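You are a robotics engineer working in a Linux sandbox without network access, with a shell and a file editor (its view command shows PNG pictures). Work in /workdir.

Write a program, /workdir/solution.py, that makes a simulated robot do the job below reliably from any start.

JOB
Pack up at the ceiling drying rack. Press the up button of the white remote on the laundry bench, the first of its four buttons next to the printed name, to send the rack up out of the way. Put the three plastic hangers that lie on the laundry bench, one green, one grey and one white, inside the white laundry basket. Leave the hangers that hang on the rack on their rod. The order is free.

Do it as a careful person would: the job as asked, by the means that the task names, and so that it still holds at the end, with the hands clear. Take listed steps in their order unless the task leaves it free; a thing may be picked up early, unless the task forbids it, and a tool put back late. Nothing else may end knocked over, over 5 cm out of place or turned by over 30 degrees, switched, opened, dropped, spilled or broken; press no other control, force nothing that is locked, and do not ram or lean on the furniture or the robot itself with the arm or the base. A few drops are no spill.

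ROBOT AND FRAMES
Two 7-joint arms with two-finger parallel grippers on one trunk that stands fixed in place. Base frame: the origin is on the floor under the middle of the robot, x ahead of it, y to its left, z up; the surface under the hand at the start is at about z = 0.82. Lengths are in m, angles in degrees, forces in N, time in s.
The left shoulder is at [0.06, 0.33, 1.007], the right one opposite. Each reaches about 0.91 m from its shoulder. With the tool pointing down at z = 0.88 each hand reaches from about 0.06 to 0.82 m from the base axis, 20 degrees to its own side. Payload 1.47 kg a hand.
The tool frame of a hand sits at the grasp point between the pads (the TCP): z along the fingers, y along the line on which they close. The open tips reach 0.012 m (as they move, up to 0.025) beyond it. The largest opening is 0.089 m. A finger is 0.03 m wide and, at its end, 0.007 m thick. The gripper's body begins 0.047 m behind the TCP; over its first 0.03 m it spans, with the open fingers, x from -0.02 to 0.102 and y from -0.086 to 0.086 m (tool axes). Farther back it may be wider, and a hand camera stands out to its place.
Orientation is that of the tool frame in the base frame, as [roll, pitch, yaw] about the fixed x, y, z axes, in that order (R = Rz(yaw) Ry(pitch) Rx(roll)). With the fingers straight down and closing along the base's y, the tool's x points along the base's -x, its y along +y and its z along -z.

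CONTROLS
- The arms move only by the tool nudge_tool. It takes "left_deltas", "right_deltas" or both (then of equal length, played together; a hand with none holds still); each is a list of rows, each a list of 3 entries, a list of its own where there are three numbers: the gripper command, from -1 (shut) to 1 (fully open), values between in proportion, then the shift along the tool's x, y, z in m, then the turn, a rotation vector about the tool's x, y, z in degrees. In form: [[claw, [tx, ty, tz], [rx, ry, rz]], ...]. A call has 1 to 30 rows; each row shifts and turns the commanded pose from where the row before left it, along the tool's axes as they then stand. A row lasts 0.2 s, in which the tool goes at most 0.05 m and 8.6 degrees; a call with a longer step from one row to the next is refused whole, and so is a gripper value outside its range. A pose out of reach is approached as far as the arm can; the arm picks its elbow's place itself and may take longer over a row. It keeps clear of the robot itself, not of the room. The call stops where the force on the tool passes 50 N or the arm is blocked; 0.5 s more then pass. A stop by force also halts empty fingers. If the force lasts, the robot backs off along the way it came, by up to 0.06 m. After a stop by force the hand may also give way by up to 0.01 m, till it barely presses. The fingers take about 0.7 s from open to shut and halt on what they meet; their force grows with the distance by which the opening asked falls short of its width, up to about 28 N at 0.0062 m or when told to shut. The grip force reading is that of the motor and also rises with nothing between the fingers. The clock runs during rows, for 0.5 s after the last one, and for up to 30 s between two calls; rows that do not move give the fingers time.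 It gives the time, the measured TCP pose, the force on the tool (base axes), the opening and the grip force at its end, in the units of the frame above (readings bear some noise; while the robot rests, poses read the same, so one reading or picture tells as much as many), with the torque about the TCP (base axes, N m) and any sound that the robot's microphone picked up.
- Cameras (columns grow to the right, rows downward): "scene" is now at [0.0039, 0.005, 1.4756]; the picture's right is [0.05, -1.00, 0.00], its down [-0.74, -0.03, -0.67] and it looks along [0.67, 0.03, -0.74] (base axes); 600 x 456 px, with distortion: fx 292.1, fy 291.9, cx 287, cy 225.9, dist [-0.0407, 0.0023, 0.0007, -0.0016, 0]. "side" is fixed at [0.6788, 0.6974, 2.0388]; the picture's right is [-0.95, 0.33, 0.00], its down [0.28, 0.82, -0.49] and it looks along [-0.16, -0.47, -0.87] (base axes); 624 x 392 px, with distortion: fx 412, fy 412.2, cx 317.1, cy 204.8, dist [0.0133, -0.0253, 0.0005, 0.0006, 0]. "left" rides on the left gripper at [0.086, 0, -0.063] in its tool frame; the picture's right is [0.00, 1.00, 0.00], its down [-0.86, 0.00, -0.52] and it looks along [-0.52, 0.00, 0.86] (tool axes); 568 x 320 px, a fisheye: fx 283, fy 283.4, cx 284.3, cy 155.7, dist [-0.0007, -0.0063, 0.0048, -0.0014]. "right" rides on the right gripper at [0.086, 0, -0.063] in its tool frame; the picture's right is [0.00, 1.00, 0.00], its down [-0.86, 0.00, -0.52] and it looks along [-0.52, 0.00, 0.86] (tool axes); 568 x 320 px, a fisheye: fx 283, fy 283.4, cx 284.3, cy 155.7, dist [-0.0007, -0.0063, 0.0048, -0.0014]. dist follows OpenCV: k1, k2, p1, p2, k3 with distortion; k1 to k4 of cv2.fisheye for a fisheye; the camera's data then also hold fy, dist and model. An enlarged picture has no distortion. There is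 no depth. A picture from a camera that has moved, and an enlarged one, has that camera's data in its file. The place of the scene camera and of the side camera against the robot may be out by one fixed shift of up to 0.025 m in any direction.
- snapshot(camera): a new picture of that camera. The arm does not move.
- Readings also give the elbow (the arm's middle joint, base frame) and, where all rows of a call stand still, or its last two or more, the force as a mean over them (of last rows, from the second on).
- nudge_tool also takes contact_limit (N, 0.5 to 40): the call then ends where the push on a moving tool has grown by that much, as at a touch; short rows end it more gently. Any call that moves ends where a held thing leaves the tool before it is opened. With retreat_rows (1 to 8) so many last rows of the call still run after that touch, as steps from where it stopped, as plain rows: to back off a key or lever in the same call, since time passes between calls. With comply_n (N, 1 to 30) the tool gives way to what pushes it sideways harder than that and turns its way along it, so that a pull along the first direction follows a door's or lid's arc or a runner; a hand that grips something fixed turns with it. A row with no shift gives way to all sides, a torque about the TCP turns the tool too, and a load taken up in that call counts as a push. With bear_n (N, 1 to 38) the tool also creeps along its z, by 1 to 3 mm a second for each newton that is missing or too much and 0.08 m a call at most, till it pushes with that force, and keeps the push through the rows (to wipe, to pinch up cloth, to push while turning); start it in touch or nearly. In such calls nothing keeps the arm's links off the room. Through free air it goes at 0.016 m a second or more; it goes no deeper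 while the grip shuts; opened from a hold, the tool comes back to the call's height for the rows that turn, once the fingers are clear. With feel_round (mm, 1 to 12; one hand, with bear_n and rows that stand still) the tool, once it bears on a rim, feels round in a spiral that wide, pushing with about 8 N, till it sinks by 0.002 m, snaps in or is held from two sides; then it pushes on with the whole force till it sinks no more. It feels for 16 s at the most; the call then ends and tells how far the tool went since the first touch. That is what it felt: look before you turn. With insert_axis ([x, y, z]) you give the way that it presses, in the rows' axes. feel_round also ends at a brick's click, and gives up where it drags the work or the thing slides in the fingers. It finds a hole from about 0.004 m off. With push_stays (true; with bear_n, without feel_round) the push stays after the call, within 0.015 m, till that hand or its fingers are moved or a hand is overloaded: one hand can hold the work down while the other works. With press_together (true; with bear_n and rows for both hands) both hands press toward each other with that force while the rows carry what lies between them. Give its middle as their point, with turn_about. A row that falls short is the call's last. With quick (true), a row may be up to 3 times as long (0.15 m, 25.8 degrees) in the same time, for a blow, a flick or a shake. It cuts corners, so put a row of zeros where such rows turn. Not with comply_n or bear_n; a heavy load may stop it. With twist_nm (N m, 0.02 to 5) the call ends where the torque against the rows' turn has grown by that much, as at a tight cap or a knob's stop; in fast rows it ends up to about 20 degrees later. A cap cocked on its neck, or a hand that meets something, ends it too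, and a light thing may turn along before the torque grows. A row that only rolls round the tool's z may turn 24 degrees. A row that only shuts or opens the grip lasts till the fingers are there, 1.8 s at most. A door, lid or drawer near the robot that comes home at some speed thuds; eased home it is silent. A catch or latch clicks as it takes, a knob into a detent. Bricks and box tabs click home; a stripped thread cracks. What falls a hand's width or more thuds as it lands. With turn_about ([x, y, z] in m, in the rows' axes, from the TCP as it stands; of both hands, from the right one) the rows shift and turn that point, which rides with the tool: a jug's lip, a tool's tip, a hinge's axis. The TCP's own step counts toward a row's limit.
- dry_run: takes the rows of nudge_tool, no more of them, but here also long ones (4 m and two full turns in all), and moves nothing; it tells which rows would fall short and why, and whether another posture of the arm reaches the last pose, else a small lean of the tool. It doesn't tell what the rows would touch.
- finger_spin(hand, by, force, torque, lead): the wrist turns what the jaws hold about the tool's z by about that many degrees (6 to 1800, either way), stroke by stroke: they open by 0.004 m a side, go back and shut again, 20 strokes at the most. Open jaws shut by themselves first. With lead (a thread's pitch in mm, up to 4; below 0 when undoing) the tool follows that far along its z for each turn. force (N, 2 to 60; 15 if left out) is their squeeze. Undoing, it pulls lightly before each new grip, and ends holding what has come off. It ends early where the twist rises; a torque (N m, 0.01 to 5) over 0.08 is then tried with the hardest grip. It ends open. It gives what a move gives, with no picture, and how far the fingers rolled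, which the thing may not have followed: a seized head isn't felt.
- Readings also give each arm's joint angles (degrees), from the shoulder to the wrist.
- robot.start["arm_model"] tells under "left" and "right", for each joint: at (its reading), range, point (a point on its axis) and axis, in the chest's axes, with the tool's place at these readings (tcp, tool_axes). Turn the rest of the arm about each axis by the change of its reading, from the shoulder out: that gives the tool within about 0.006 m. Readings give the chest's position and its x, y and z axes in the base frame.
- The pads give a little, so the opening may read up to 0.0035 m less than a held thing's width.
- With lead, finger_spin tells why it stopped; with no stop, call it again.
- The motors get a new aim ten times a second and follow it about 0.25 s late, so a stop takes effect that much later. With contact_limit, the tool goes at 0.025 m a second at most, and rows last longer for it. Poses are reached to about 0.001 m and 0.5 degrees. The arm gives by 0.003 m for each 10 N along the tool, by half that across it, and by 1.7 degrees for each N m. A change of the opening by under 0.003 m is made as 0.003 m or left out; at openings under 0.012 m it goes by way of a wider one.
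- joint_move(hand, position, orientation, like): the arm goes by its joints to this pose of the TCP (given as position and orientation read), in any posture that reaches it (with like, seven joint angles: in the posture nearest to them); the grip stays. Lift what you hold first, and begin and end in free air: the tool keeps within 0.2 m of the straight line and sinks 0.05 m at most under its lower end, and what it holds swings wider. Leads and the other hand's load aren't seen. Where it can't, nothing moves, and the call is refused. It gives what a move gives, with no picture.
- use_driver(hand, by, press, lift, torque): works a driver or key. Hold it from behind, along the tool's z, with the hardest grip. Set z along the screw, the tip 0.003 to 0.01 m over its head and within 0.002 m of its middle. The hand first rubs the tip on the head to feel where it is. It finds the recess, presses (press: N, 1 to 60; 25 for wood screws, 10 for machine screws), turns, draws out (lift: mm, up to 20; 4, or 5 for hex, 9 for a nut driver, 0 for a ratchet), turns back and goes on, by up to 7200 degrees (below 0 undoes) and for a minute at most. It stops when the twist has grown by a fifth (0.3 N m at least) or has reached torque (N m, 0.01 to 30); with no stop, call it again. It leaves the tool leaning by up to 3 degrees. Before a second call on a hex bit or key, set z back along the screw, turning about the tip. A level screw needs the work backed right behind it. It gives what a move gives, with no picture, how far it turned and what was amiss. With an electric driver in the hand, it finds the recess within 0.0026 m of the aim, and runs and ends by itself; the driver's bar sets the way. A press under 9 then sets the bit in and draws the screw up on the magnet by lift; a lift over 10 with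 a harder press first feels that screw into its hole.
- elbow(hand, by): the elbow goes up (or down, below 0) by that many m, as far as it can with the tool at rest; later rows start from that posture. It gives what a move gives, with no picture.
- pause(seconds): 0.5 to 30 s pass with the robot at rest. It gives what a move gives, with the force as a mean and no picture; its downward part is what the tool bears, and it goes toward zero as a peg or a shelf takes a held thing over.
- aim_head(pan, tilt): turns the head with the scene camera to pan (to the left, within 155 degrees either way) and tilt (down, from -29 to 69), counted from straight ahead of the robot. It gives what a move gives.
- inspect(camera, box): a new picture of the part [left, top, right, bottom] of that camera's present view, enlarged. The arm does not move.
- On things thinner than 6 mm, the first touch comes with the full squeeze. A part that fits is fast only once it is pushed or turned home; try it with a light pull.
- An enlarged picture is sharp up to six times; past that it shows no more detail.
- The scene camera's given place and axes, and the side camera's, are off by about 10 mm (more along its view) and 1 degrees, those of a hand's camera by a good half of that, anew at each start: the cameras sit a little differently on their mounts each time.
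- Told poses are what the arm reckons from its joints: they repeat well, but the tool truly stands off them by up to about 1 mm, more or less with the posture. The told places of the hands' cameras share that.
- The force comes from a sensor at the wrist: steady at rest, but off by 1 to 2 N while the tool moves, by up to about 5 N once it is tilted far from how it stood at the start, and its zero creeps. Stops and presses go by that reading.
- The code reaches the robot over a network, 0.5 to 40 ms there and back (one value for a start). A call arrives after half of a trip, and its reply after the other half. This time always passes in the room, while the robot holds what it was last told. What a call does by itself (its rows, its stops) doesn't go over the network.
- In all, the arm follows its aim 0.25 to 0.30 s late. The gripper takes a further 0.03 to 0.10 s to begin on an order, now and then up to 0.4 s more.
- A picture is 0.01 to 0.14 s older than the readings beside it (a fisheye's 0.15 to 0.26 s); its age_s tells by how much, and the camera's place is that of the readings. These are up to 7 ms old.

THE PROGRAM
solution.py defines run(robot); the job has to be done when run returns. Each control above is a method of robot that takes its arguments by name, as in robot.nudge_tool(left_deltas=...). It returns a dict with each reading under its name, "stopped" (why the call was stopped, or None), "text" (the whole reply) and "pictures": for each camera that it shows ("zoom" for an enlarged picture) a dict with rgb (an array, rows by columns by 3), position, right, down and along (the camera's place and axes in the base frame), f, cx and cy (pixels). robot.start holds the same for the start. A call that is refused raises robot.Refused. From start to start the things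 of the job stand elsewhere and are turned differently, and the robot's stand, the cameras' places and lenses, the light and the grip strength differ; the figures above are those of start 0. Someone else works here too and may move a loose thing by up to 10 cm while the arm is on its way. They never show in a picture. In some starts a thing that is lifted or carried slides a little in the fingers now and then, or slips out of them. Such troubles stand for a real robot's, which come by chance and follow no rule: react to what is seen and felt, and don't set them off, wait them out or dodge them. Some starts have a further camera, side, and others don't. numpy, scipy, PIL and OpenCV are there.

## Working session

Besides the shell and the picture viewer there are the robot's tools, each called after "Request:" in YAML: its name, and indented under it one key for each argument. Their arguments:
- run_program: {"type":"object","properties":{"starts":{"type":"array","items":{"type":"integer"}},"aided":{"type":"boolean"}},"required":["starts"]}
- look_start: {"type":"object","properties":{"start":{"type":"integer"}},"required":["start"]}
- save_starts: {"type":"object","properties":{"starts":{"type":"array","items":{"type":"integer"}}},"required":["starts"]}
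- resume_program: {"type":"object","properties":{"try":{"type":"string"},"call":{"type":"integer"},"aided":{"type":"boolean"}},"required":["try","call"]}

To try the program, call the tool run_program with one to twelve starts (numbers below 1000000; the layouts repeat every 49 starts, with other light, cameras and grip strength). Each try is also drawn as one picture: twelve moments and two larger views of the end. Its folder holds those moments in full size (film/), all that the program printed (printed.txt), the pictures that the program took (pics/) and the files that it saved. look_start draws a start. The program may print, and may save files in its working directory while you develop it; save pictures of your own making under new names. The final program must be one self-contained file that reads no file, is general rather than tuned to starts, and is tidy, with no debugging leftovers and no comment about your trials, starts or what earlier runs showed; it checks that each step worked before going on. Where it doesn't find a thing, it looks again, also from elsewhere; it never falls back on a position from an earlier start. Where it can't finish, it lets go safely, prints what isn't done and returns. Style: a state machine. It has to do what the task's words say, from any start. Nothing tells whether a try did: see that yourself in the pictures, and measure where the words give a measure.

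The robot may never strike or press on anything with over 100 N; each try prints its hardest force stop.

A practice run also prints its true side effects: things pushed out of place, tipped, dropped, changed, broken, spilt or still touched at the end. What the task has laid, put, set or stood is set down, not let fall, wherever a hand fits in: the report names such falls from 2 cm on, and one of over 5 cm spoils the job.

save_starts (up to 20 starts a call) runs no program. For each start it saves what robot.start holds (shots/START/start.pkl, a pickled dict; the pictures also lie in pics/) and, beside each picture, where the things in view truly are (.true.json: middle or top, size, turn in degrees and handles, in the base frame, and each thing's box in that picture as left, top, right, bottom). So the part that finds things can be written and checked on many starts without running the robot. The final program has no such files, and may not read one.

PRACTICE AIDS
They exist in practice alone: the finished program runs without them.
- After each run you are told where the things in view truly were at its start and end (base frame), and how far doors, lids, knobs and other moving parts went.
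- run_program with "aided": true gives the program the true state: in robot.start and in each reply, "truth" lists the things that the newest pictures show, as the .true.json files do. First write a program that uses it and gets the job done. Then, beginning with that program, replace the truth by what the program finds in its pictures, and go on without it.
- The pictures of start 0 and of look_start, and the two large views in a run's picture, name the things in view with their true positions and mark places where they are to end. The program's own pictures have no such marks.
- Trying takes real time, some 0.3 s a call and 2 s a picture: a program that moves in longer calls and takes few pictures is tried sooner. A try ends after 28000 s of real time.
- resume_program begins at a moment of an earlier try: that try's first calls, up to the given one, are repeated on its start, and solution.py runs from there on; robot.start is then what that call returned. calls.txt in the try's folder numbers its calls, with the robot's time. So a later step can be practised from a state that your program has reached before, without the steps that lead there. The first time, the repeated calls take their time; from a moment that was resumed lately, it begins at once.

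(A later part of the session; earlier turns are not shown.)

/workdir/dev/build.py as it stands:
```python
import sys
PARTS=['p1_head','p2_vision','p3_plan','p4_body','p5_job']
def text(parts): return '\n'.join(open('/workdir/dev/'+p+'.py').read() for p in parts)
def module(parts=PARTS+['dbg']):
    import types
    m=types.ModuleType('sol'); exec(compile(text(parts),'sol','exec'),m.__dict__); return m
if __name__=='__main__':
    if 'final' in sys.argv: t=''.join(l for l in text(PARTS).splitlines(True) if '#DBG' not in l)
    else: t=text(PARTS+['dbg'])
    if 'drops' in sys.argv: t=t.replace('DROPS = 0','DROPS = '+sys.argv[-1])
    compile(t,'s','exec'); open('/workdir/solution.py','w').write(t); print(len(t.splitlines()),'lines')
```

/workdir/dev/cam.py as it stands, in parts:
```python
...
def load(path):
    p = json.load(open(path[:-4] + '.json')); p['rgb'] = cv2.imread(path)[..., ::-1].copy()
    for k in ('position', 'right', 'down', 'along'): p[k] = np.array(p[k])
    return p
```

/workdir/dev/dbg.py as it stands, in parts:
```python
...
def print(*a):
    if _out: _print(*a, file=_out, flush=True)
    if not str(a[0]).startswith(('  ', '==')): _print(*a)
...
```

View /workdir/runs/020_start102/film.png

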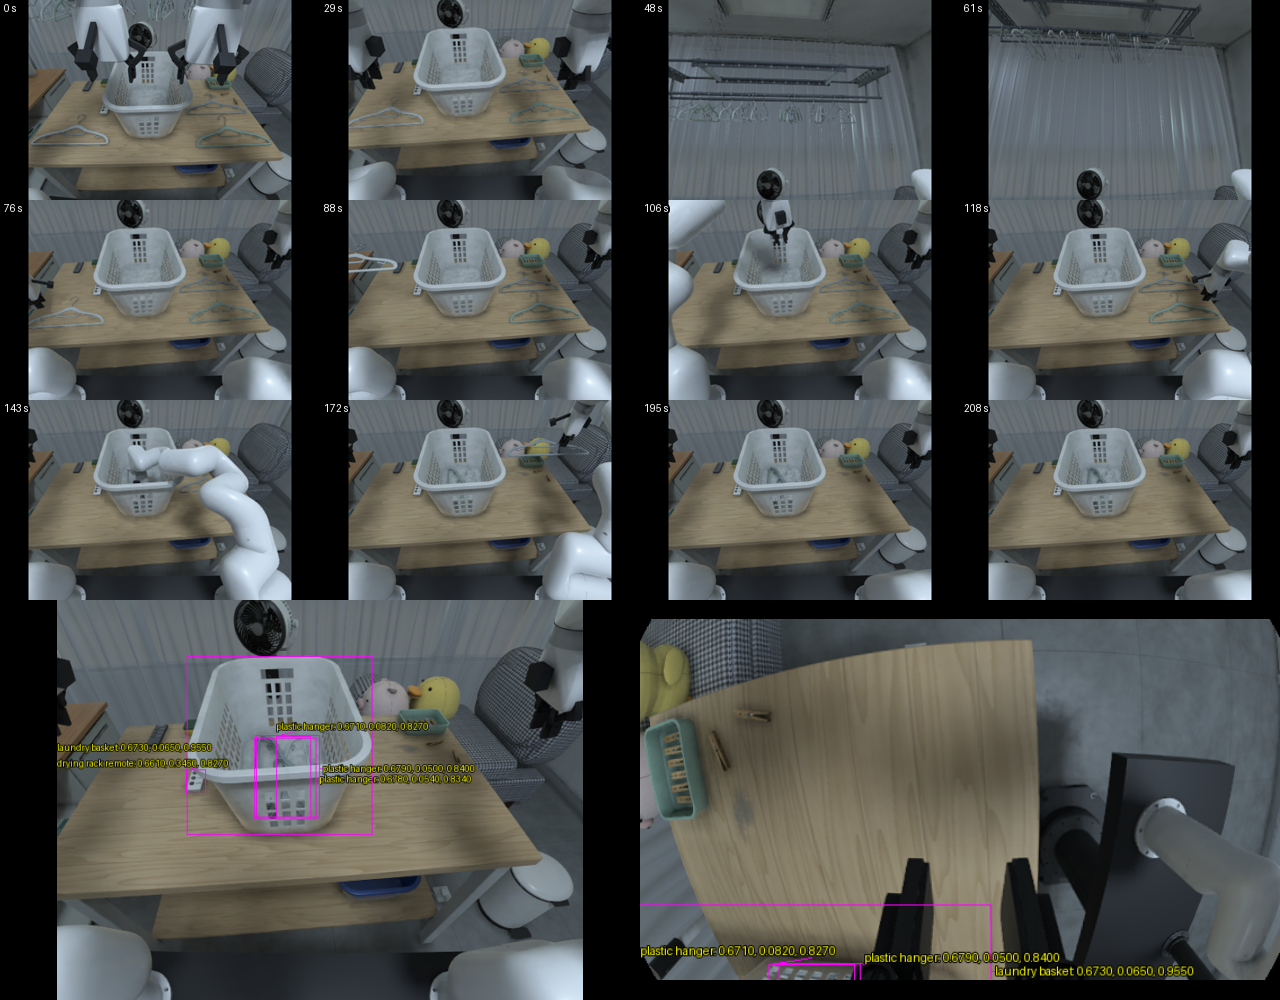

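```bash
cd /workdir/runs; python - <<'E'
import pickle,numpy as np
for n in (101,102,100,46):
    L=pickle.load(open(f'020_start{n}/log.pkl','rb'))
    for i in (20,21,22):
        name,kw,r,st=L[i]
        print(n,i,name,len(kw.get('left_deltas',[])),r['time'],r['left_position'],r['left_orientation'],r['left_contact_force'],r['left_finger_gap'],str(r['stopped'])[:200],r.get('heard'))
E
sed -n 18,26p 020_start102/calls.txt | cut -c1-200; ls 020_start102/pics | head -30
```

```text
101 20 nudge_tool 4 38.9 [0.6777, 0.3304, 0.8681] [180.0, 0.0, 90.7] [0.1, 0.3, 0.0] 0.0 None None
101 21 nudge_tool 14 42.2 [0.6786, 0.3302, 0.8609] [179.8, 0.0, 90.7] [0.0, 0.3, 6.1] 0.0 None click
101 22 nudge_tool 2 43.1 [0.6779, 0.3305, 0.889] [179.9, 0.0, 90.7] [0.1, -0.1, -0.2] 0.0 None None
102 20 nudge_tool 4 39.1 [0.6963, 0.3572, 0.8682] [179.7, 0.4, 95.4] [0.2, -0.1, 0.0] 0.0 None None
102 21 nudge_tool 14 42.3 [0.6953, 0.3581, 0.8604] [-180.0, 0.1, 95.4] [-0.4, -0.2, 2.1] 0.0 stopped in row 13 (left hand): the force on the tool changed by as much as was asked; the commanded pose now lies on the row's line, as far along as the tool got click
102 22 nudge_tool 2 43.4 [0.6955, 0.3579, 0.8921] [179.9, 0.1, 95.4] [-0.4, -0.3, -0.1] 0.0 None None
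100 20 nudge_tool 4 40.0 [0.6993, 0.32, 0.8684] [180.0, -0.1, 87.3] [0.0, -0.1, -0.1] 0.0 None None
100 21 nudge_tool 14 43.4 [0.6998, 0.3199, 0.8596] [179.8, 0.4, 87.3] [-1.0, 0.4, 5.0] 0.0 None click
100 22 nudge_tool 2 44.4 [0.6997, 0.3196, 0.889] [-180.0, 0.4, 87.3] [-0.1, 0.2, -0.3] 0.0 None None
46 20 nudge_tool 4 39.5 [0.7513, 0.2138, 0.8688] [178.9, -0.1, 83.9] [0.0, -0.1, 0.0] 0.0 None None
46 21 nudge_tool 14 42.9 [0.7528, 0.2134, 0.8602] [178.9, 0.1, 83.9] [0.0, 0.0, 6.1] 0.0 None click
46 22 nudge_tool 2 44.0 [0.7521, 0.2139, 0.8885] [179.2, 0.0, 83.9] [0.1, -0.2, -0.1] 0.0 None None
18 37.6 s nudge_tool
19 37.6 s snapshot
20 39.1 s nudge_tool
21 42.3 s nudge_tool
22 43.4 s nudge_tool
23 46.5 s nudge_tool
24 48.1 s aim_head
25 48.2 s snapshot
26 54.7 s pause
000_left.json
000_left.png
000_right.json
000_right.png
000_scene.json
000_scene.png
000_side.json
000_side.png
004_left.json
004_left.png
005_right.json
005_right.png
012_scene.json
012_scene.png
016_scene.json
016_scene.png
017_left.json
017_left.png
021_left.json
021_left.png
023_left.json
023_left.png
031_scene.json
031_scene.png
034_scene.json
034_scene.png
037_scene.json
037_scene.png
040_scene.json
040_scene.png
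```

```bash
cd /workdir/dev; python build.py final; cd ..; python - <<'E'
import ast,re,collections
src=open('solution.py').read(); tree=ast.parse(src)
names=collections.Counter(re.findall(r'[A-Za-z_][A-Za-z_0-9]*',src))
defs=set()
for n in ast.walk(tree):
    if isinstance(n,(ast.FunctionDef,ast.ClassDef)): defs.add(n.name)
    if isinstance(n,ast.Name) and isinstance(n.ctx,ast.Store): defs.add(n.id)
    if isinstance(n,ast.Attribute) and isinstance(n.ctx,ast.Store): defs.add(n.attr)
    if isinstance(n,(ast.Import,ast.ImportFrom)):
        for a in n.names: defs.add(a.asname or a.name)
    if isinstance(n,ast.arg): defs.add(n.arg)
print('once:',sorted(d for d in defs if names[d]<2))
# locals stored but never loaded
for f in ast.walk(tree):
    if isinstance(f,ast.FunctionDef):
        st={n.id for n in ast.walk(f) if isinstance(n,ast.Name) and isinstance(n.ctx,ast.Store)}|{a.arg for a in f.args.args}
        ld={n.id for n in ast.walk(f) if isinstance(n,ast.Name) and isinstance(n.ctx,ast.Load)}
        u=st-ld-{'_','self'}
        if u: print(f.name,u)
print([l for l in src.splitlines() if re.search(r'print|open\(|truth|trial|start \d|debug',l)])
print(max(map(len,src.splitlines())))
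E
tail -c 200 solution.py | cat -A | tail -5; sed -n '/^class State/,$p' solution.py | head -120
```

```text
1167 lines
once: ['aim_at_button', 'aim_at_hanger', 'carry', 'clear_view', 'find_basket', 'find_hanger', 'lift', 'look_into_basket', 'press_button', 'raise_hands', 'recover', 'release', 'report', 'set_down', 'watch_rack', 'withdraw']
["# A remote's x points to its printed name. The up button comes first.", '                print("The robot refused a call:", refusal)', '        print("Not done: " + "; ".join(undone) + "." if undone else "The rack is up and the hangers lie in the basket.")']
120
        print("Not done: " + "; ".join(undone) + "." if undone else "The rack is up and the hangers lie in the basket.")$
$
$
def run(robot):$
    Job(robot).run()$
class State(Enum):
    RAISE_HANDS = auto()
    FIND_BASKET = auto()
    CLEAR_VIEW = auto()
    FIND_REMOTE = auto()
    AIM_AT_BUTTON = auto()
    PRESS_BUTTON = auto()
    WATCH_RACK = auto()
    FIND_HANGER = auto()
    AIM_AT_HANGER = auto()
    GRASP = auto()
    LIFT = auto()
    CARRY = auto()
    SET_DOWN = auto()
    RELEASE = auto()
    RECOVER = auto()
    LOOK_INTO_BASKET = auto()
    WITHDRAW = auto()
    REPORT = auto()


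# Poses of the left hand; the right hand's are their mirror images.
BASKET_LOOKOUTS = [pose_of(0.30, 0.17, 1.28, -180 * DEG), pose_of(0.38, 0.24, 1.30, -140 * DEG),
                   pose_of(0.42, 0.15, 1.24, -180 * DEG)]
BENCH_LOOKOUTS = [pose_of(0.45, 0.47, 1.17, 90 * DEG, (15 * DEG, 0)),
                  pose_of(0.58, 0.50, 1.12, 90 * DEG, (15 * DEG, 0)),
                  pose_of(0.30, 0.28, 1.20, 90 * DEG, (10 * DEG, 0))]
BENCH_GAZE, RACK_GAZE = {"pan": 0, "tilt": 48}, {"pan": 0, "tilt": -10}
RACK_UP_ELEVATION = 25 * DEG
PRESS_FORCES = (10, 22, 36)
TOUCH_FORCE = 3
EMPTY_GAP, RELEASE_OPENING = 0.002, 0.012
MOST_MISSES = 6  # at one hanger

# How often a state may be entered, and where the job goes on once that is used up.
LIMITS = {State.FIND_BASKET: (len(BASKET_LOOKOUTS), State.CLEAR_VIEW),
          State.FIND_REMOTE: (5, State.FIND_HANGER),
          State.AIM_AT_BUTTON: (12, State.FIND_HANGER),
          State.FIND_HANGER: (25, State.WITHDRAW),
          State.AIM_AT_HANGER: (40, State.WITHDRAW),
          State.WITHDRAW: (1, State.REPORT)}


def for_hand(hand, pose):
    return pose * [1, SIDE[hand], 1, SIDE[hand], SIDE[hand], 1]


class Job:
    """Each state is a method that does its step, checks it and returns the next state."""

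    def __init__(self, robot):
        self.body = Body(robot)
        self.visits = Counter()
        self.hand = "left"
        self.basket, self.scene_corrected = NO_BASKET, False
        self.remote, self.rack_is_up = None, False
        self.hanger, self.other_hangers, self.bench_searched = None, [], False
        self.plan, self.held, self.set_down_tries = None, None, 0
        self.misses = []  # the hand's poses at which a pinch came to nothing
        self.laid_at = None  # where the hanger was let go; None if it slipped out
        self.packed = 0

    def run(self):
        state = State.RAISE_HANDS
        while state is not None:
            while not self.may_enter(state):
                state = LIMITS[state][1]
            self.visits[state] += 1
            try:
                state = getattr(self, state.name.lower())()
            except self.body.robot.Refused as refusal:
                print("The robot refused a call:", refusal)
                state = State.WITHDRAW

    def may_enter(self, state):
        return state not in LIMITS or self.visits[state] < LIMITS[state][0]

    # ------------------------------------------------------------ moves and looks that states share

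    def travel(self, hand, goal, gap=None):
        """Takes an empty hand to a pose, round the basket. Tells whether it got there."""
        start = self.body.pose(hand)
        if np.abs(goal - start).max() < 0.01 and gap is None:
            return True
        vias = [start, goal]
        planner = Planner(hand, self.basket, max(self.body.gap(hand), gap or 0))
        if planner.worst(np.linspace(start, goal, 20)) < min(planner.worst(vias), 0.02) - 0.005:
            vias = [start, raised(start, max(start[2], CARRY_Z)), raised(goal, max(goal[2], CARRY_Z)), goal]
        return self.body.move(hand, planner.path(vias), gap)

    def park(self, lookout=BENCH_LOOKOUTS[0]):
        for hand in sorted(HANDS, key=lambda hand: hand != self.hand):
            self.travel(hand, for_hand(hand, lookout))

    def hover(self, hand, pose, height, gap):
        """Takes a hand to a place over the pose, with the other hand out of the way."""
        self.hand = hand
        other = HANDS[1 - HANDS.index(hand)]
        self.travel(other, for_hand(other, BENCH_LOOKOUTS[0]))
        return self.travel(hand, within_reach(hand, raised(pose, pose[2] + height)), gap)

    def bench_views(self, lookouts):
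        for lookout in lookouts:
            self.park(lookout)
            self.follow_basket()
            for camera in (*HANDS, "scene"):
                yield without_basket(self.body.view(camera), self.basket)

    def follow_basket(self):
        """Looks whether the basket has been moved, and takes note of where it stands now."""
        if not self.scene_corrected:
            return False
        views = [self.body.view("scene")]
        stays = agreement(views, RIM_OUTLINE, self.basket, "bright", 1.0, 0.5)[0]
        if stays > RIM_PLAIN:
            return False
        pose, score = find_rim(views, around(self.basket, 0.15), yaws_about(self.basket[3], 45))
        moved = score > max(stays + 0.15, 0.75 * RIM_PLAIN)
        if moved:
            self.basket = pose
```

Request:
run_program:
  starts: [103,104,105,106,107,108,109,110,111,112,113,114]

```text
start 103: the program ran to its end; ended at 215 s after 118 calls; force stops 0; side effects: none; picture: runs/021_start103/film.png
truly, at the start (base frame, m): rack up button middle [0.666, 0.398, 0.836], slid to -0.0 (shut 0.0, open 0.002); plastic hanger middle [0.505, -0.36, 0.823], turned -84.0 degrees; laundry basket middle [0.647, 0.09, 0.955], turned 9.0 degrees; plastic hanger middle [0.733, -0.327, 0.823], turned -84.0 degrees; plastic hanger middle [0.448, 0.499, 0.823], turned -84.0 degrees
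truly, at the end (base frame, m): rack up button middle [0.665, 0.398, 0.836], slid to -0.0 (shut 0.0, open 0.002); plastic hanger middle [0.648, 0.074, 0.834], turned -172.0 degrees; laundry basket middle [0.647, 0.09, 0.955], turned 9.0 degrees; plastic hanger middle [0.65, 0.075, 0.84], turned -172.0 degrees; plastic hanger middle [0.647, 0.099, 0.827], turned 8.0 degrees; rack light button middle [0.591, 0.39, 0.836], slid to -0.0 (shut 0.0, open 0.002); rack down button middle [0.616, 0.393, 0.836], slid to -0.0 (shut 0.0, open 0.002); rack stop button middle [0.64, 0.395, 0.836], slid to -0.0 (shut 0.0, open 0.002); drying rack remote middle [0.632, 0.387, 0.827], turned -84.0 degrees
truly, parts that move: rack up button slides from 0 (shut) to 2 (open) mm: -0 at the start, -0 to 1.5 on the way, -0 at the end; rack light button slides from 0 (shut) to 2 (open) mm: -0 at the start, -0 to -0 on the way, -0 at the end; rack down button slides from 0 (shut) to 2 (open) mm: -0 at the start, -0 to -0 on the way, -0 at the end; rack stop button slides from 0 (shut) to 2 (open) mm: -0 at the start, -0 to -0 on the way, -0 at the end; fan swing button slides from 0 (shut) to 2 (open) mm: -0 at the start, -0 to -0 on the way, -0 at the end; fan speed button slides from 0 (shut) to 2 (open) mm: -0 at the start, -0 to -0 on the way, -0 at the end; fan remote power button slides from 0 (shut) to 2 (open) mm: -0 at the start, -0 to -0 on the way, -0 at the end; peg jaw turns from 0 (shut) to 16 (open) degrees: -0 at the start, -0 to -0 on the way, -0 at the end
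The rack is up and the hangers lie in the basket.

start 104: the program ran to its end; ended at 214 s after 118 calls; force stops 0; side effects: none; picture: runs/021_start104/film.png
truly, at the start (base frame, m): rack up button middle [0.71, 0.35, 0.836], slid to -0.0 (shut 0.0, open 0.002); plastic hanger middle [0.512, -0.399, 0.823], turned -87.0 degrees; laundry basket middle [0.619, 0.046, 0.955], turned 3.0 degrees; plastic hanger middle [0.741, -0.378, 0.823], turned -87.0 degrees; plastic hanger middle [0.498, 0.461, 0.823], turned -87.0 degrees
truly, at the end (base frame, m): rack up button middle [0.71, 0.35, 0.836], slid to -0.0 (shut 0.0, open 0.002); plastic hanger middle [0.62, 0.03, 0.834], turned -176.0 degrees; laundry basket middle [0.619, 0.046, 0.955], turned 3.0 degrees; plastic hanger middle [0.623, 0.029, 0.84], turned -177.0 degrees; plastic hanger middle [0.62, 0.059, 0.827], turned 5.0 degrees; rack light button middle [0.635, 0.346, 0.836], slid to -0.0 (shut 0.0, open 0.002); rack down button middle [0.66, 0.347, 0.836], slid to -0.0 (shut 0.0, open 0.002); rack stop button middle [0.685, 0.348, 0.836], slid to -0.0 (shut 0.0, open 0.002); drying rack remote middle [0.676, 0.34, 0.827], turned -87.0 degrees
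truly, parts that move: rack up button slides from 0 (shut) to 2 (open) mm: -0 at the start, -0 to 1.5 on the way, -0 at the end; rack light button slides from 0 (shut) to 2 (open) mm: -0 at the start, -0 to -0 on the way, -0 at the end; rack down button slides from 0 (shut) to 2 (open) mm: -0 at the start, -0 to -0 on the way, -0 at the end; rack stop button slides from 0 (shut) to 2 (open) mm: -0 at the start, -0 to -0 on the way, -0 at the end; fan swing button slides from 0 (shut) to 2 (open) mm: -0 at the start, -0 to -0 on the way, -0 at the end; fan speed button slides from 0 (shut) to 2 (open) mm: -0 at the start, -0 to -0 on the way, -0 at the end; fan remote power button slides from 0 (shut) to 2 (open) mm: -0 at the start, -0 to -0 on the way, -0 at the end; peg jaw turns from 0 (shut) to 16 (open) degrees: -0 at the start, -0 to -0 on the way, -0 at the end
The rack is up and the hangers lie in the basket.

start 105: the program ran to its end; ended at 211 s after 118 calls; force stops 0; side effects: none; picture: runs/021_start105/film.png
truly, at the start (base frame, m): rack up button middle [0.73, 0.286, 0.836], slid to -0.0 (shut 0.0, open 0.002); plastic hanger middle [0.426, -0.427, 0.823], turned -95.0 degrees; laundry basket middle [0.572, -0.016, 0.955], turned 176.0 degrees; plastic hanger middle [0.656, -0.438, 0.823], turned -95.0 degrees; plastic hanger middle [0.535, 0.426, 0.823], turned -95.0 degrees
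truly, at the end (base frame, m): rack up button middle [0.729, 0.286, 0.836], slid to -0.0 (shut 0.0, open 0.002); plastic hanger middle [0.577, -0.034, 0.834], turned 176.0 degrees; laundry basket middle [0.572, -0.016, 0.955], turned 176.0 degrees; plastic hanger middle [0.572, -0.03, 0.84], turned 175.0 degrees; plastic hanger middle [0.575, -0.003, 0.827], turned -4.0 degrees; peg jaw middle [0.658, -0.612, 0.825], turned to -0.0 degrees (shut 0.0, open 16.0); clothes peg middle [0.651, -0.617, 0.825], turned -20.0 degrees; rack light button middle [0.655, 0.293, 0.836], slid to -0.0 (shut 0.0, open 0.002); rack down button middle [0.68, 0.29, 0.836], slid to -0.0 (shut 0.0, open 0.002)
truly, parts that move: rack up button slides from 0 (shut) to 2 (open) mm: -0 at the start, -0 to 1.5 on the way, -0 at the end; rack light button slides from 0 (shut) to 2 (open) mm: -0 at the start, -0 to -0 on the way, -0 at the end; rack down button slides from 0 (shut) to 2 (open) mm: -0 at the start, -0 to -0 on the way, -0 at the end; peg jaw turns from 0 (shut) to 16 (open) degrees: -0 at the start, -0 to -0 on the way, -0 at the end; rack stop button slides from 0 (shut) to 2 (open) mm: -0 at the start, -0 to -0 on the way, -0 at the end; fan swing button slides from 0 (shut) to 2 (open) mm: -0 at the start, -0 to -0 on the way, -0 at the end; fan speed button slides from 0 (shut) to 2 (open) mm: -0 at the start, -0 to -0 on the way, -0 at the end; fan remote power button slides from 0 (shut) to 2 (open) mm: -0 at the start, -0 to -0 on the way, -0 at the end
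The rack is up and the hangers lie in the basket.

start 106: the program ran to its end; ended at 118 s after 46 calls; force stops 0; side effects: basket on the floor; basket was pushed out of place; basket was dropped, not set down; picture: runs/021_start106/film.png
truly, at the start (base frame, m): rack up button middle [0.625, 0.422, 0.836], slid to -0.0 (shut 0.0, open 0.002); plastic hanger middle [0.468, -0.337, 0.823], turned -84.0 degrees; laundry basket middle [0.504, 0.036, 1.028], turned 165.0 degrees; plastic hanger middle [0.696, -0.303, 0.823], turned -84.0 degrees; plastic hanger middle [0.406, 0.521, 0.823], turned -84.0 degrees; rack light button middle [0.55, 0.414, 0.836], slid to -0.0 (shut 0.0, open 0.002); rack down button middle [0.575, 0.417, 0.836], slid to -0.0 (shut 0.0, open 0.002); drying rack remote middle [0.592, 0.41, 0.827], turned -84.0 degrees; rack stop button middle [0.6, 0.419, 0.836], slid to -0.0 (shut 0.0, open 0.002)
truly, at the end (base frame, m): rack up button middle [0.625, 0.422, 0.836], slid to -0.0 (shut 0.0, open 0.002); plastic hanger middle [0.468, -0.337, 0.823], turned -84.0 degrees; laundry basket middle [-0.897, -0.84, 0.135], turned 121.0 degrees; plastic hanger middle [0.696, -0.303, 0.823], turned -84.0 degrees; plastic hanger middle [0.406, 0.521, 0.823], turned -84.0 degrees; rack light button middle [0.551, 0.414, 0.836], slid to -0.0 (shut 0.0, open 0.002); rack down button middle [0.575, 0.416, 0.836], slid to -0.0 (shut 0.0, open 0.002); rack stop button middle [0.6, 0.419, 0.836], slid to -0.0 (shut 0.0, open 0.002); drying rack remote middle [0.592, 0.41, 0.827], turned -84.0 degrees; clothes peg middle [0.726, -0.479, 0.825], turned -9.0 degrees; peg jaw middle [0.732, -0.472, 0.825], turned to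 -0.0 degrees (shut 0.0, open 16.0)
truly, parts that move: rack up button slides from 0 (shut) to 2 (open) mm: -0 at the start, -0 to 1.3 on the way, -0 at the end; rack light button slides from 0 (shut) to 2 (open) mm: -0 at the start, -0 to -0 on the way, -0 at the end; rack down button slides from 0 (shut) to 2 (open) mm: -0 at the start, -0 to -0 on the way, -0 at the end; rack stop button slides from 0 (shut) to 2 (open) mm: -0 at the start, -0 to -0 on the way, -0 at the end; peg jaw turns from 0 (shut) to 16 (open) degrees: -0 at the start, -0 to -0 on the way, -0 at the end; fan swing button slides from 0 (shut) to 2 (open) mm: -0 at the start, -0 to -0 on the way, -0 at the end; fan speed button slides from 0 (shut) to 2 (open) mm: -0 at the start, -0 to -0 on the way, -0 at the end; fan remote power button slides from 0 (shut) to 2 (open) mm: -0 at the start, -0 to -0 on the way, -0 at the end
Not done: no upright basket was found, so the hangers still lie on the bench.

start 107: the program ran to its end; ended at 214 s after 118 calls; force stops 0; side effects: loose peg was pushed out of place; picture: runs/021_start107/film.png
truly, at the start (base frame, m): plastic hanger middle [0.472, -0.353, 0.823], turned -84.0 degrees; laundry basket middle [0.565, 0.011, 0.955], turned -157.0 degrees; plastic hanger middle [0.703, -0.326, 0.823], turned -84.0 degrees; plastic hanger middle [0.41, 0.506, 0.823], turned -84.0 degrees
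truly, at the end (base frame, m): rack up button middle [0.628, 0.406, 0.836], slid to -0.0 (shut 0.0, open 0.002); plastic hanger middle [0.578, -0.006, 0.834], turned -159.0 degrees; laundry basket middle [0.565, 0.011, 0.955], turned -157.0 degrees; plastic hanger middle [0.577, -0.004, 0.84], turned -159.0 degrees; plastic hanger middle [0.555, 0.021, 0.827], turned 24.0 degrees; rack light button middle [0.553, 0.398, 0.836], slid to -0.0 (shut 0.0, open 0.002); rack down button middle [0.578, 0.401, 0.836], slid to -0.0 (shut 0.0, open 0.002); rack stop button middle [0.603, 0.403, 0.836], slid to -0.0 (shut 0.0, open 0.002); drying rack remote middle [0.595, 0.395, 0.827], turned -84.0 degrees
truly, parts that move: peg jaw turns from 0 (shut) to 16 (open) degrees: -0 at the start, -0 to -0 on the way, -0 at the end; rack up button slides from 0 (shut) to 2 (open) mm: -0 at the start, -0 to 1.5 on the way, -0 at the end; rack stop button slides from 0 (shut) to 2 (open) mm: -0 at the start, -0 to -0 on the way, -0 at the end; rack down button slides from 0 (shut) to 2 (open) mm: -0 at the start, -0 to -0 on the way, -0 at the end; rack light button slides from 0 (shut) to 2 (open) mm: -0 at the start, -0 to -0 on the way, -0 at the end; fan swing button slides from 0 (shut) to 2 (open) mm: -0 at the start, -0 to -0 on the way, -0 at the end; fan speed button slides from 0 (shut) to 2 (open) mm: -0 at the start, -0 to -0 on the way, -0 at the end; fan remote power button slides from 0 (shut) to 2 (open) mm: -0 at the start, -0 to -0 on the way, -0 at the end
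The rack is up and the hangers lie in the basket.

start 108: the program ran to its end; ended at 212 s after 118 calls; force stops 0; side effects: none; picture: runs/021_start108/film.png
truly, at the start (base frame, m): plastic hanger middle [0.401, -0.42, 0.823], turned -94.0 degrees; laundry basket middle [0.495, 0.005, 0.955], turned -4.0 degrees; plastic hanger middle [0.632, -0.426, 0.823], turned -94.0 degrees; plastic hanger middle [0.493, 0.436, 0.823], turned -94.0 degrees
truly, at the end (base frame, m): rack up button middle [0.69, 0.3, 0.836], slid to -0.0 (shut 0.0, open 0.002); plastic hanger middle [0.495, -0.011, 0.84], turned 180.0 degrees; laundry basket middle [0.495, 0.005, 0.955], turned -4.0 degrees; plastic hanger middle [0.497, -0.014, 0.834], turned 174.0 degrees; plastic hanger middle [0.499, 0.026, 0.827], turned -11.0 degrees; rack light button middle [0.615, 0.305, 0.836], slid to -0.0 (shut 0.0, open 0.002); peg jaw middle [0.637, -0.599, 0.825], turned to -0.0 degrees (shut 0.0, open 16.0); clothes peg middle [0.631, -0.605, 0.825], turned -19.0 degrees; rack down button middle [0.64, 0.303, 0.836], slid to -0.0 (shut 0.0, open 0.002); rack stop button middle [0.665, 0.301, 0.836], slid to -0.0 (shut 0.0, open 0.002); drying rack remote middle [0.656, 0.294, 0.827], turned -94.0 degrees; clothes peg middle [0.716, -0.564, 0.825], turned -74.0 degrees
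truly, parts that move: peg jaw turns from 0 (shut) to 16 (open) degrees: -0 at the start, -0 to -0 on the way, -0 at the end; rack up button slides from 0 (shut) to 2 (open) mm: -0 at the start, -0 to 1.5 on the way, -0 at the end; rack stop button slides from 0 (shut) to 2 (open) mm: -0 at the start, -0 to -0 on the way, -0 at the end; rack down button slides from 0 (shut) to 2 (open) mm: -0 at the start, -0 to -0 on the way, -0 at the end; rack light button slides from 0 (shut) to 2 (open) mm: -0 at the start, -0 to -0 on the way, -0 at the end; fan swing button slides from 0 (shut) to 2 (open) mm: -0 at the start, -0 to -0 on the way, -0 at the end; fan speed button slides from 0 (shut) to 2 (open) mm: -0 at the start, -0 to -0 on the way, -0 at the end; fan remote power button slides from 0 (shut) to 2 (open) mm: -0 at the start, -0 to -0 on the way, -0 at the end
The rack is up and the hangers lie in the basket.

start 109: the program ran to its end; ended at 213 s after 118 calls; force stops 0; side effects: none; picture: runs/021_start109/film.png
truly, at the start (base frame, m): rack up button middle [0.69, 0.239, 0.836], slid to -0.0 (shut 0.0, open 0.002); plastic hanger middle [0.399, -0.479, 0.823], turned -94.0 degrees; laundry basket middle [0.569, -0.054, 0.955], turned 174.0 degrees; plastic hanger middle [0.629, -0.486, 0.823], turned -94.0 degrees; plastic hanger middle [0.493, 0.377, 0.823], turned -94.0 degrees
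truly, at the end (base frame, m): rack up button middle [0.688, 0.239, 0.836], slid to -0.0 (shut 0.0, open 0.002); plastic hanger middle [0.567, -0.074, 0.84], turned 173.0 degrees; laundry basket middle [0.569, -0.054, 0.955], turned 174.0 degrees; plastic hanger middle [0.565, -0.073, 0.834], turned 173.0 degrees; plastic hanger middle [0.57, -0.043, 0.827], turned -5.0 degrees; rack light button middle [0.613, 0.245, 0.836], slid to -0.0 (shut 0.0, open 0.002); peg jaw middle [0.634, -0.659, 0.825], turned to -0.0 degrees (shut 0.0, open 16.0); clothes peg middle [0.627, -0.665, 0.825], turned -19.0 degrees; rack down button middle [0.638, 0.243, 0.836], slid to -0.0 (shut 0.0, open 0.002)
truly, parts that move: rack up button slides from 0 (shut) to 2 (open) mm: -0 at the start, -0 to 1.5 on the way, -0 at the end; rack light button slides from 0 (shut) to 2 (open) mm: -0 at the start, -0 to -0 on the way, -0 at the end; rack down button slides from 0 (shut) to 2 (open) mm: -0 at the start, -0 to -0 on the way, -0 at the end; peg jaw turns from 0 (shut) to 16 (open) degrees: -0 at the start, -0 to -0 on the way, -0 at the end; rack stop button slides from 0 (shut) to 2 (open) mm: -0 at the start, -0 to -0 on the way, -0 at the end; fan swing button slides from 0 (shut) to 2 (open) mm: -0 at the start, -0 to -0 on the way, -0 at the end; fan speed button slides from 0 (shut) to 2 (open) mm: -0 at the start, -0 to -0 on the way, -0 at the end; fan remote power button slides from 0 (shut) to 2 (open) mm: -0 at the start, -0 to -0 on the way, -0 at the end
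The rack is up and the hangers lie in the basket.

start 110: the program ran to its end; ended at 212 s after 118 calls; force stops 0; side effects: none; picture: runs/021_start110/film.png
truly, at the start (base frame, m): plastic hanger middle [0.486, -0.451, 0.823], turned -90.0 degrees; laundry basket middle [0.596, -0.023, 0.955], turned 2.0 degrees; plastic hanger middle [0.716, -0.44, 0.823], turned -90.0 degrees; plastic hanger middle [0.511, 0.409, 0.823], turned -90.0 degrees
truly, at the end (base frame, m): rack up button middle [0.718, 0.288, 0.836], slid to -0.0 (shut 0.0, open 0.002); plastic hanger middle [0.597, -0.039, 0.834], turned -179.0 degrees; laundry basket middle [0.596, -0.023, 0.955], turned 2.0 degrees; plastic hanger middle [0.599, -0.038, 0.84], turned -179.0 degrees; plastic hanger middle [0.599, -0.012, 0.827], turned 2.0 degrees; rack light button middle [0.643, 0.288, 0.836], slid to -0.0 (shut 0.0, open 0.002); rack down button middle [0.668, 0.288, 0.836], slid to -0.0 (shut 0.0, open 0.002)
truly, parts that move: rack up button slides from 0 (shut) to 2 (open) mm: -0 at the start, -0 to 1.5 on the way, -0 at the end; rack stop button slides from 0 (shut) to 2 (open) mm: -0 at the start, -0 to -0 on the way, -0 at the end; rack down button slides from 0 (shut) to 2 (open) mm: -0 at the start, -0 to -0 on the way, -0 at the end; rack light button slides from 0 (shut) to 2 (open) mm: -0 at the start, -0 to -0 on the way, -0 at the end; fan swing button slides from 0 (shut) to 2 (open) mm: -0 at the start, -0 to -0 on the way, -0 at the end; fan speed button slides from 0 (shut) to 2 (open) mm: -0 at the start, -0 to -0 on the way, -0 at the end; fan remote power button slides from 0 (shut) to 2 (open) mm: -0 at the start, -0 to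 -0 on the way, -0 at the end; peg jaw turns from 0 (shut) to 16 (open) degrees: -0 at the start, -0 to -0 on the way, -0 at the end
The rack is up and the hangers lie in the basket.

start 111: the program ran to its end; ended at 284 s after 167 calls; force stops 0; side effects: none; picture: runs/021_start111/film.png
truly, at the start (base frame, m): rack up button middle [0.682, 0.299, 0.836], slid to -0.0 (shut 0.0, open 0.002); plastic hanger middle [0.384, -0.416, 0.823], turned -95.0 degrees; laundry basket middle [0.513, 0.0, 0.955], turned -2.0 degrees; plastic hanger middle [0.614, -0.426, 0.823], turned -95.0 degrees; plastic hanger middle [0.486, 0.438, 0.823], turned -95.0 degrees
truly, at the end (base frame, m): rack up button middle [0.681, 0.299, 0.836], slid to -0.0 (shut 0.0, open 0.002); plastic hanger middle [0.532, -0.03, 0.84], turned 175.0 degrees; laundry basket middle [0.513, 0.0, 0.955], turned -2.0 degrees; plastic hanger middle [0.514, -0.015, 0.834], turned 176.0 degrees; plastic hanger middle [0.522, 0.011, 0.827], turned -6.0 degrees; rack light button middle [0.606, 0.306, 0.836], slid to -0.0 (shut 0.0, open 0.002); peg jaw middle [0.618, -0.599, 0.825], turned to -0.0 degrees (shut 0.0, open 16.0); clothes peg middle [0.611, -0.604, 0.825], turned -20.0 degrees; rack down button middle [0.631, 0.304, 0.836], slid to -0.0 (shut 0.0, open 0.002); rack stop button middle [0.656, 0.302, 0.836], slid to -0.0 (shut 0.0, open 0.002); drying rack remote middle [0.647, 0.294, 0.827], turned -95.0 degrees; clothes peg middle [0.698, -0.564, 0.825], turned -75.0 degrees; peg jaw middle [0.706, -0.567, 0.825], turned to -0.0 degrees (shut 0.0, open 16.0)
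truly, parts that move: rack up button slides from 0 (shut) to 2 (open) mm: -0 at the start, -0 to 1.5 on the way, -0 at the end; rack light button slides from 0 (shut) to 2 (open) mm: -0 at the start, -0 to -0 on the way, -0 at the end; rack down button slides from 0 (shut) to 2 (open) mm: -0 at the start, -0 to -0 on the way, -0 at the end; rack stop button slides from 0 (shut) to 2 (open) mm: -0 at the start, -0 to -0 on the way, -0 at the end; peg jaw turns from 0 (shut) to 16 (open) degrees: -0 at the start, -0 to -0 on the way, -0 at the end; peg jaw turns from 0 (shut) to 16 (open) degrees: -0 at the start, -0 to -0 on the way, -0 at the end; fan swing button slides from 0 (shut) to 2 (open) mm: -0 at the start, -0 to -0 on the way, -0 at the end; fan speed button slides from 0 (shut) to 2 (open) mm: -0 at the start, -0 to -0 on the way, -0 at the end
Not done: only 2 of 3 hangers were seen to lie in the basket.

start 112: the program ran to its end; ended at 212 s after 118 calls; force stops 0; side effects: none; picture: runs/021_start112/film.png
truly, at the start (base frame, m): rack up button middle [0.685, 0.317, 0.836], slid to -0.0 (shut 0.0, open 0.002); plastic hanger middle [0.477, -0.43, 0.823], turned -88.0 degrees; laundry basket middle [0.573, 0.011, 0.955], turned -173.0 degrees; plastic hanger middle [0.707, -0.411, 0.823], turned -88.0 degrees; plastic hanger middle [0.474, 0.431, 0.823], turned -88.0 degrees
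truly, at the end (base frame, m): rack up button middle [0.685, 0.317, 0.836], slid to -0.0 (shut 0.0, open 0.002); plastic hanger middle [0.579, -0.008, 0.834], turned -175.0 degrees; laundry basket middle [0.573, 0.011, 0.955], turned -173.0 degrees; plastic hanger middle [0.576, -0.006, 0.84], turned -174.0 degrees; plastic hanger middle [0.566, 0.033, 0.827], turned 11.0 degrees; rack light button middle [0.61, 0.314, 0.836], slid to -0.0 (shut 0.0, open 0.002); rack down button middle [0.635, 0.315, 0.836], slid to -0.0 (shut 0.0, open 0.002); rack stop button middle [0.66, 0.316, 0.836], slid to -0.0 (shut 0.0, open 0.002); drying rack remote middle [0.651, 0.307, 0.827], turned -88.0 degrees
truly, parts that move: rack up button slides from 0 (shut) to 2 (open) mm: -0 at the start, -0 to 1.5 on the way, -0 at the end; rack light button slides from 0 (shut) to 2 (open) mm: -0 at the start, -0 to -0 on the way, -0 at the end; rack down button slides from 0 (shut) to 2 (open) mm: -0 at the start, -0 to -0 on the way, -0 at the end; rack stop button slides from 0 (shut) to 2 (open) mm: -0 at the start, -0 to -0 on the way, -0 at the end; fan swing button slides from 0 (shut) to 2 (open) mm: -0 at the start, -0 to -0 on the way, -0 at the end; fan speed button slides from 0 (shut) to 2 (open) mm: -0 at the start, -0 to -0 on the way, -0 at the end; fan remote power button slides from 0 (shut) to 2 (open) mm: -0 at the start, -0 to -0 on the way, -0 at the end; peg jaw turns from 0 (shut) to 16 (open) degrees: -0 at the start, -0 to -0 on the way, -0 at the end
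The rack is up and the hangers lie in the basket.

start 113: the program ran to its end; ended at 220 s after 118 calls; force stops 0; side effects: none; picture: runs/021_start113/film.png
truly, at the start (base frame, m): rack up button middle [0.748, 0.285, 0.836], slid to -0.0 (shut 0.0, open 0.002); plastic hanger middle [0.448, -0.43, 0.823], turned -95.0 degrees; laundry basket middle [0.524, 0.004, 0.955], turned -2.0 degrees; plastic hanger middle [0.678, -0.44, 0.823], turned -95.0 degrees; plastic hanger middle [0.552, 0.424, 0.823], turned -95.0 degrees
truly, at the end (base frame, m): rack up button middle [0.747, 0.285, 0.836], slid to -0.0 (shut 0.0, open 0.002); plastic hanger middle [0.518, -0.007, 0.834], turned 178.0 degrees; laundry basket middle [0.524, 0.004, 0.955], turned -2.0 degrees; plastic hanger middle [0.524, -0.011, 0.84], turned 179.0 degrees; plastic hanger middle [0.528, 0.017, 0.827], turned -5.0 degrees; rack light button middle [0.673, 0.292, 0.836], slid to -0.0 (shut 0.0, open 0.002); peg jaw middle [0.682, -0.613, 0.825], turned to -0.0 degrees (shut 0.0, open 16.0); clothes peg middle [0.675, -0.618, 0.825], turned -20.0 degrees
truly, parts that move: rack up button slides from 0 (shut) to 2 (open) mm: -0 at the start, -0 to 1.5 on the way, -0 at the end; rack light button slides from 0 (shut) to 2 (open) mm: -0 at the start, -0 to -0 on the way, -0 at the end; peg jaw turns from 0 (shut) to 16 (open) degrees: -0 at the start, -0 to -0 on the way, -0 at the end; rack stop button slides from 0 (shut) to 2 (open) mm: -0 at the start, -0 to -0 on the way, -0 at the end; rack down button slides from 0 (shut) to 2 (open) mm: -0 at the start, -0 to -0 on the way, -0 at the end; fan swing button slides from 0 (shut) to 2 (open)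 mm: -0 at the start, -0 to -0 on the way, -0 at the end; fan speed button slides from 0 (shut) to 2 (open) mm: -0 at the start, -0 to -0 on the way, -0 at the end; fan remote power button slides from 0 (shut) to 2 (open) mm: -0 at the start, -0 to -0 on the way, -0 at the end
The rack is up and the hangers lie in the basket.

start 114: the program ran to its end; ended at 218 s after 118 calls; force stops 0; side effects: none; picture: runs/021_start114/film.png
truly, at the start (base frame, m): rack up button middle [0.667, 0.291, 0.836], slid to -0.0 (shut 0.0, open 0.002); plastic hanger middle [0.45, -0.453, 0.823], turned -88.0 degrees; laundry basket middle [0.501, -0.022, 0.955], turned 2.0 degrees; plastic hanger middle [0.68, -0.437, 0.823], turned -88.0 degrees; plastic hanger middle [0.457, 0.407, 0.823], turned -88.0 degrees
truly, at the end (base frame, m): rack up button middle [0.666, 0.291, 0.836], slid to -0.0 (shut 0.0, open 0.002); plastic hanger middle [0.499, -0.032, 0.834], turned -174.0 degrees; laundry basket middle [0.501, -0.022, 0.955], turned 2.0 degrees; plastic hanger middle [0.501, -0.034, 0.84], turned -175.0 degrees; plastic hanger middle [0.508, -0.004, 0.827], turned -3.0 degrees; rack light button middle [0.591, 0.289, 0.836], slid to -0.0 (shut 0.0, open 0.002); rack down button middle [0.616, 0.29, 0.836], slid to -0.0 (shut 0.0, open 0.002); rack stop button middle [0.641, 0.29, 0.836], slid to -0.0 (shut 0.0, open 0.002); drying rack remote middle [0.632, 0.282, 0.827], turned -88.0 degrees; peg jaw middle [0.703, -0.609, 0.825], turned to -0.0 degrees (shut 0.0, open 16.0)
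truly, parts that move: rack up button slides from 0 (shut) to 2 (open) mm: -0 at the start, -0 to 1.5 on the way, -0 at the end; rack light button slides from 0 (shut) to 2 (open) mm: -0 at the start, -0 to -0 on the way, -0 at the end; rack down button slides from 0 (shut) to 2 (open) mm: -0 at the start, -0 to -0 on the way, -0 at the end; rack stop button slides from 0 (shut) to 2 (open) mm: -0 at the start, -0 to -0 on the way, -0 at the end; peg jaw turns from 0 (shut) to 16 (open) degrees: -0 at the start, -0 to -0 on the way, -0 at the end; fan swing button slides from 0 (shut) to 2 (open) mm: -0 at the start, -0 to -0 on the way, -0 at the end; fan speed button slides from 0 (shut) to 2 (open) mm: -0 at the start, -0 to -0 on the way, -0 at the end; fan remote power button slides from 0 (shut) to 2 (open) mm: -0 at the start, -0 to -0 on the way, -0 at the end
The rack is up and the hangers lie in the basket.
```

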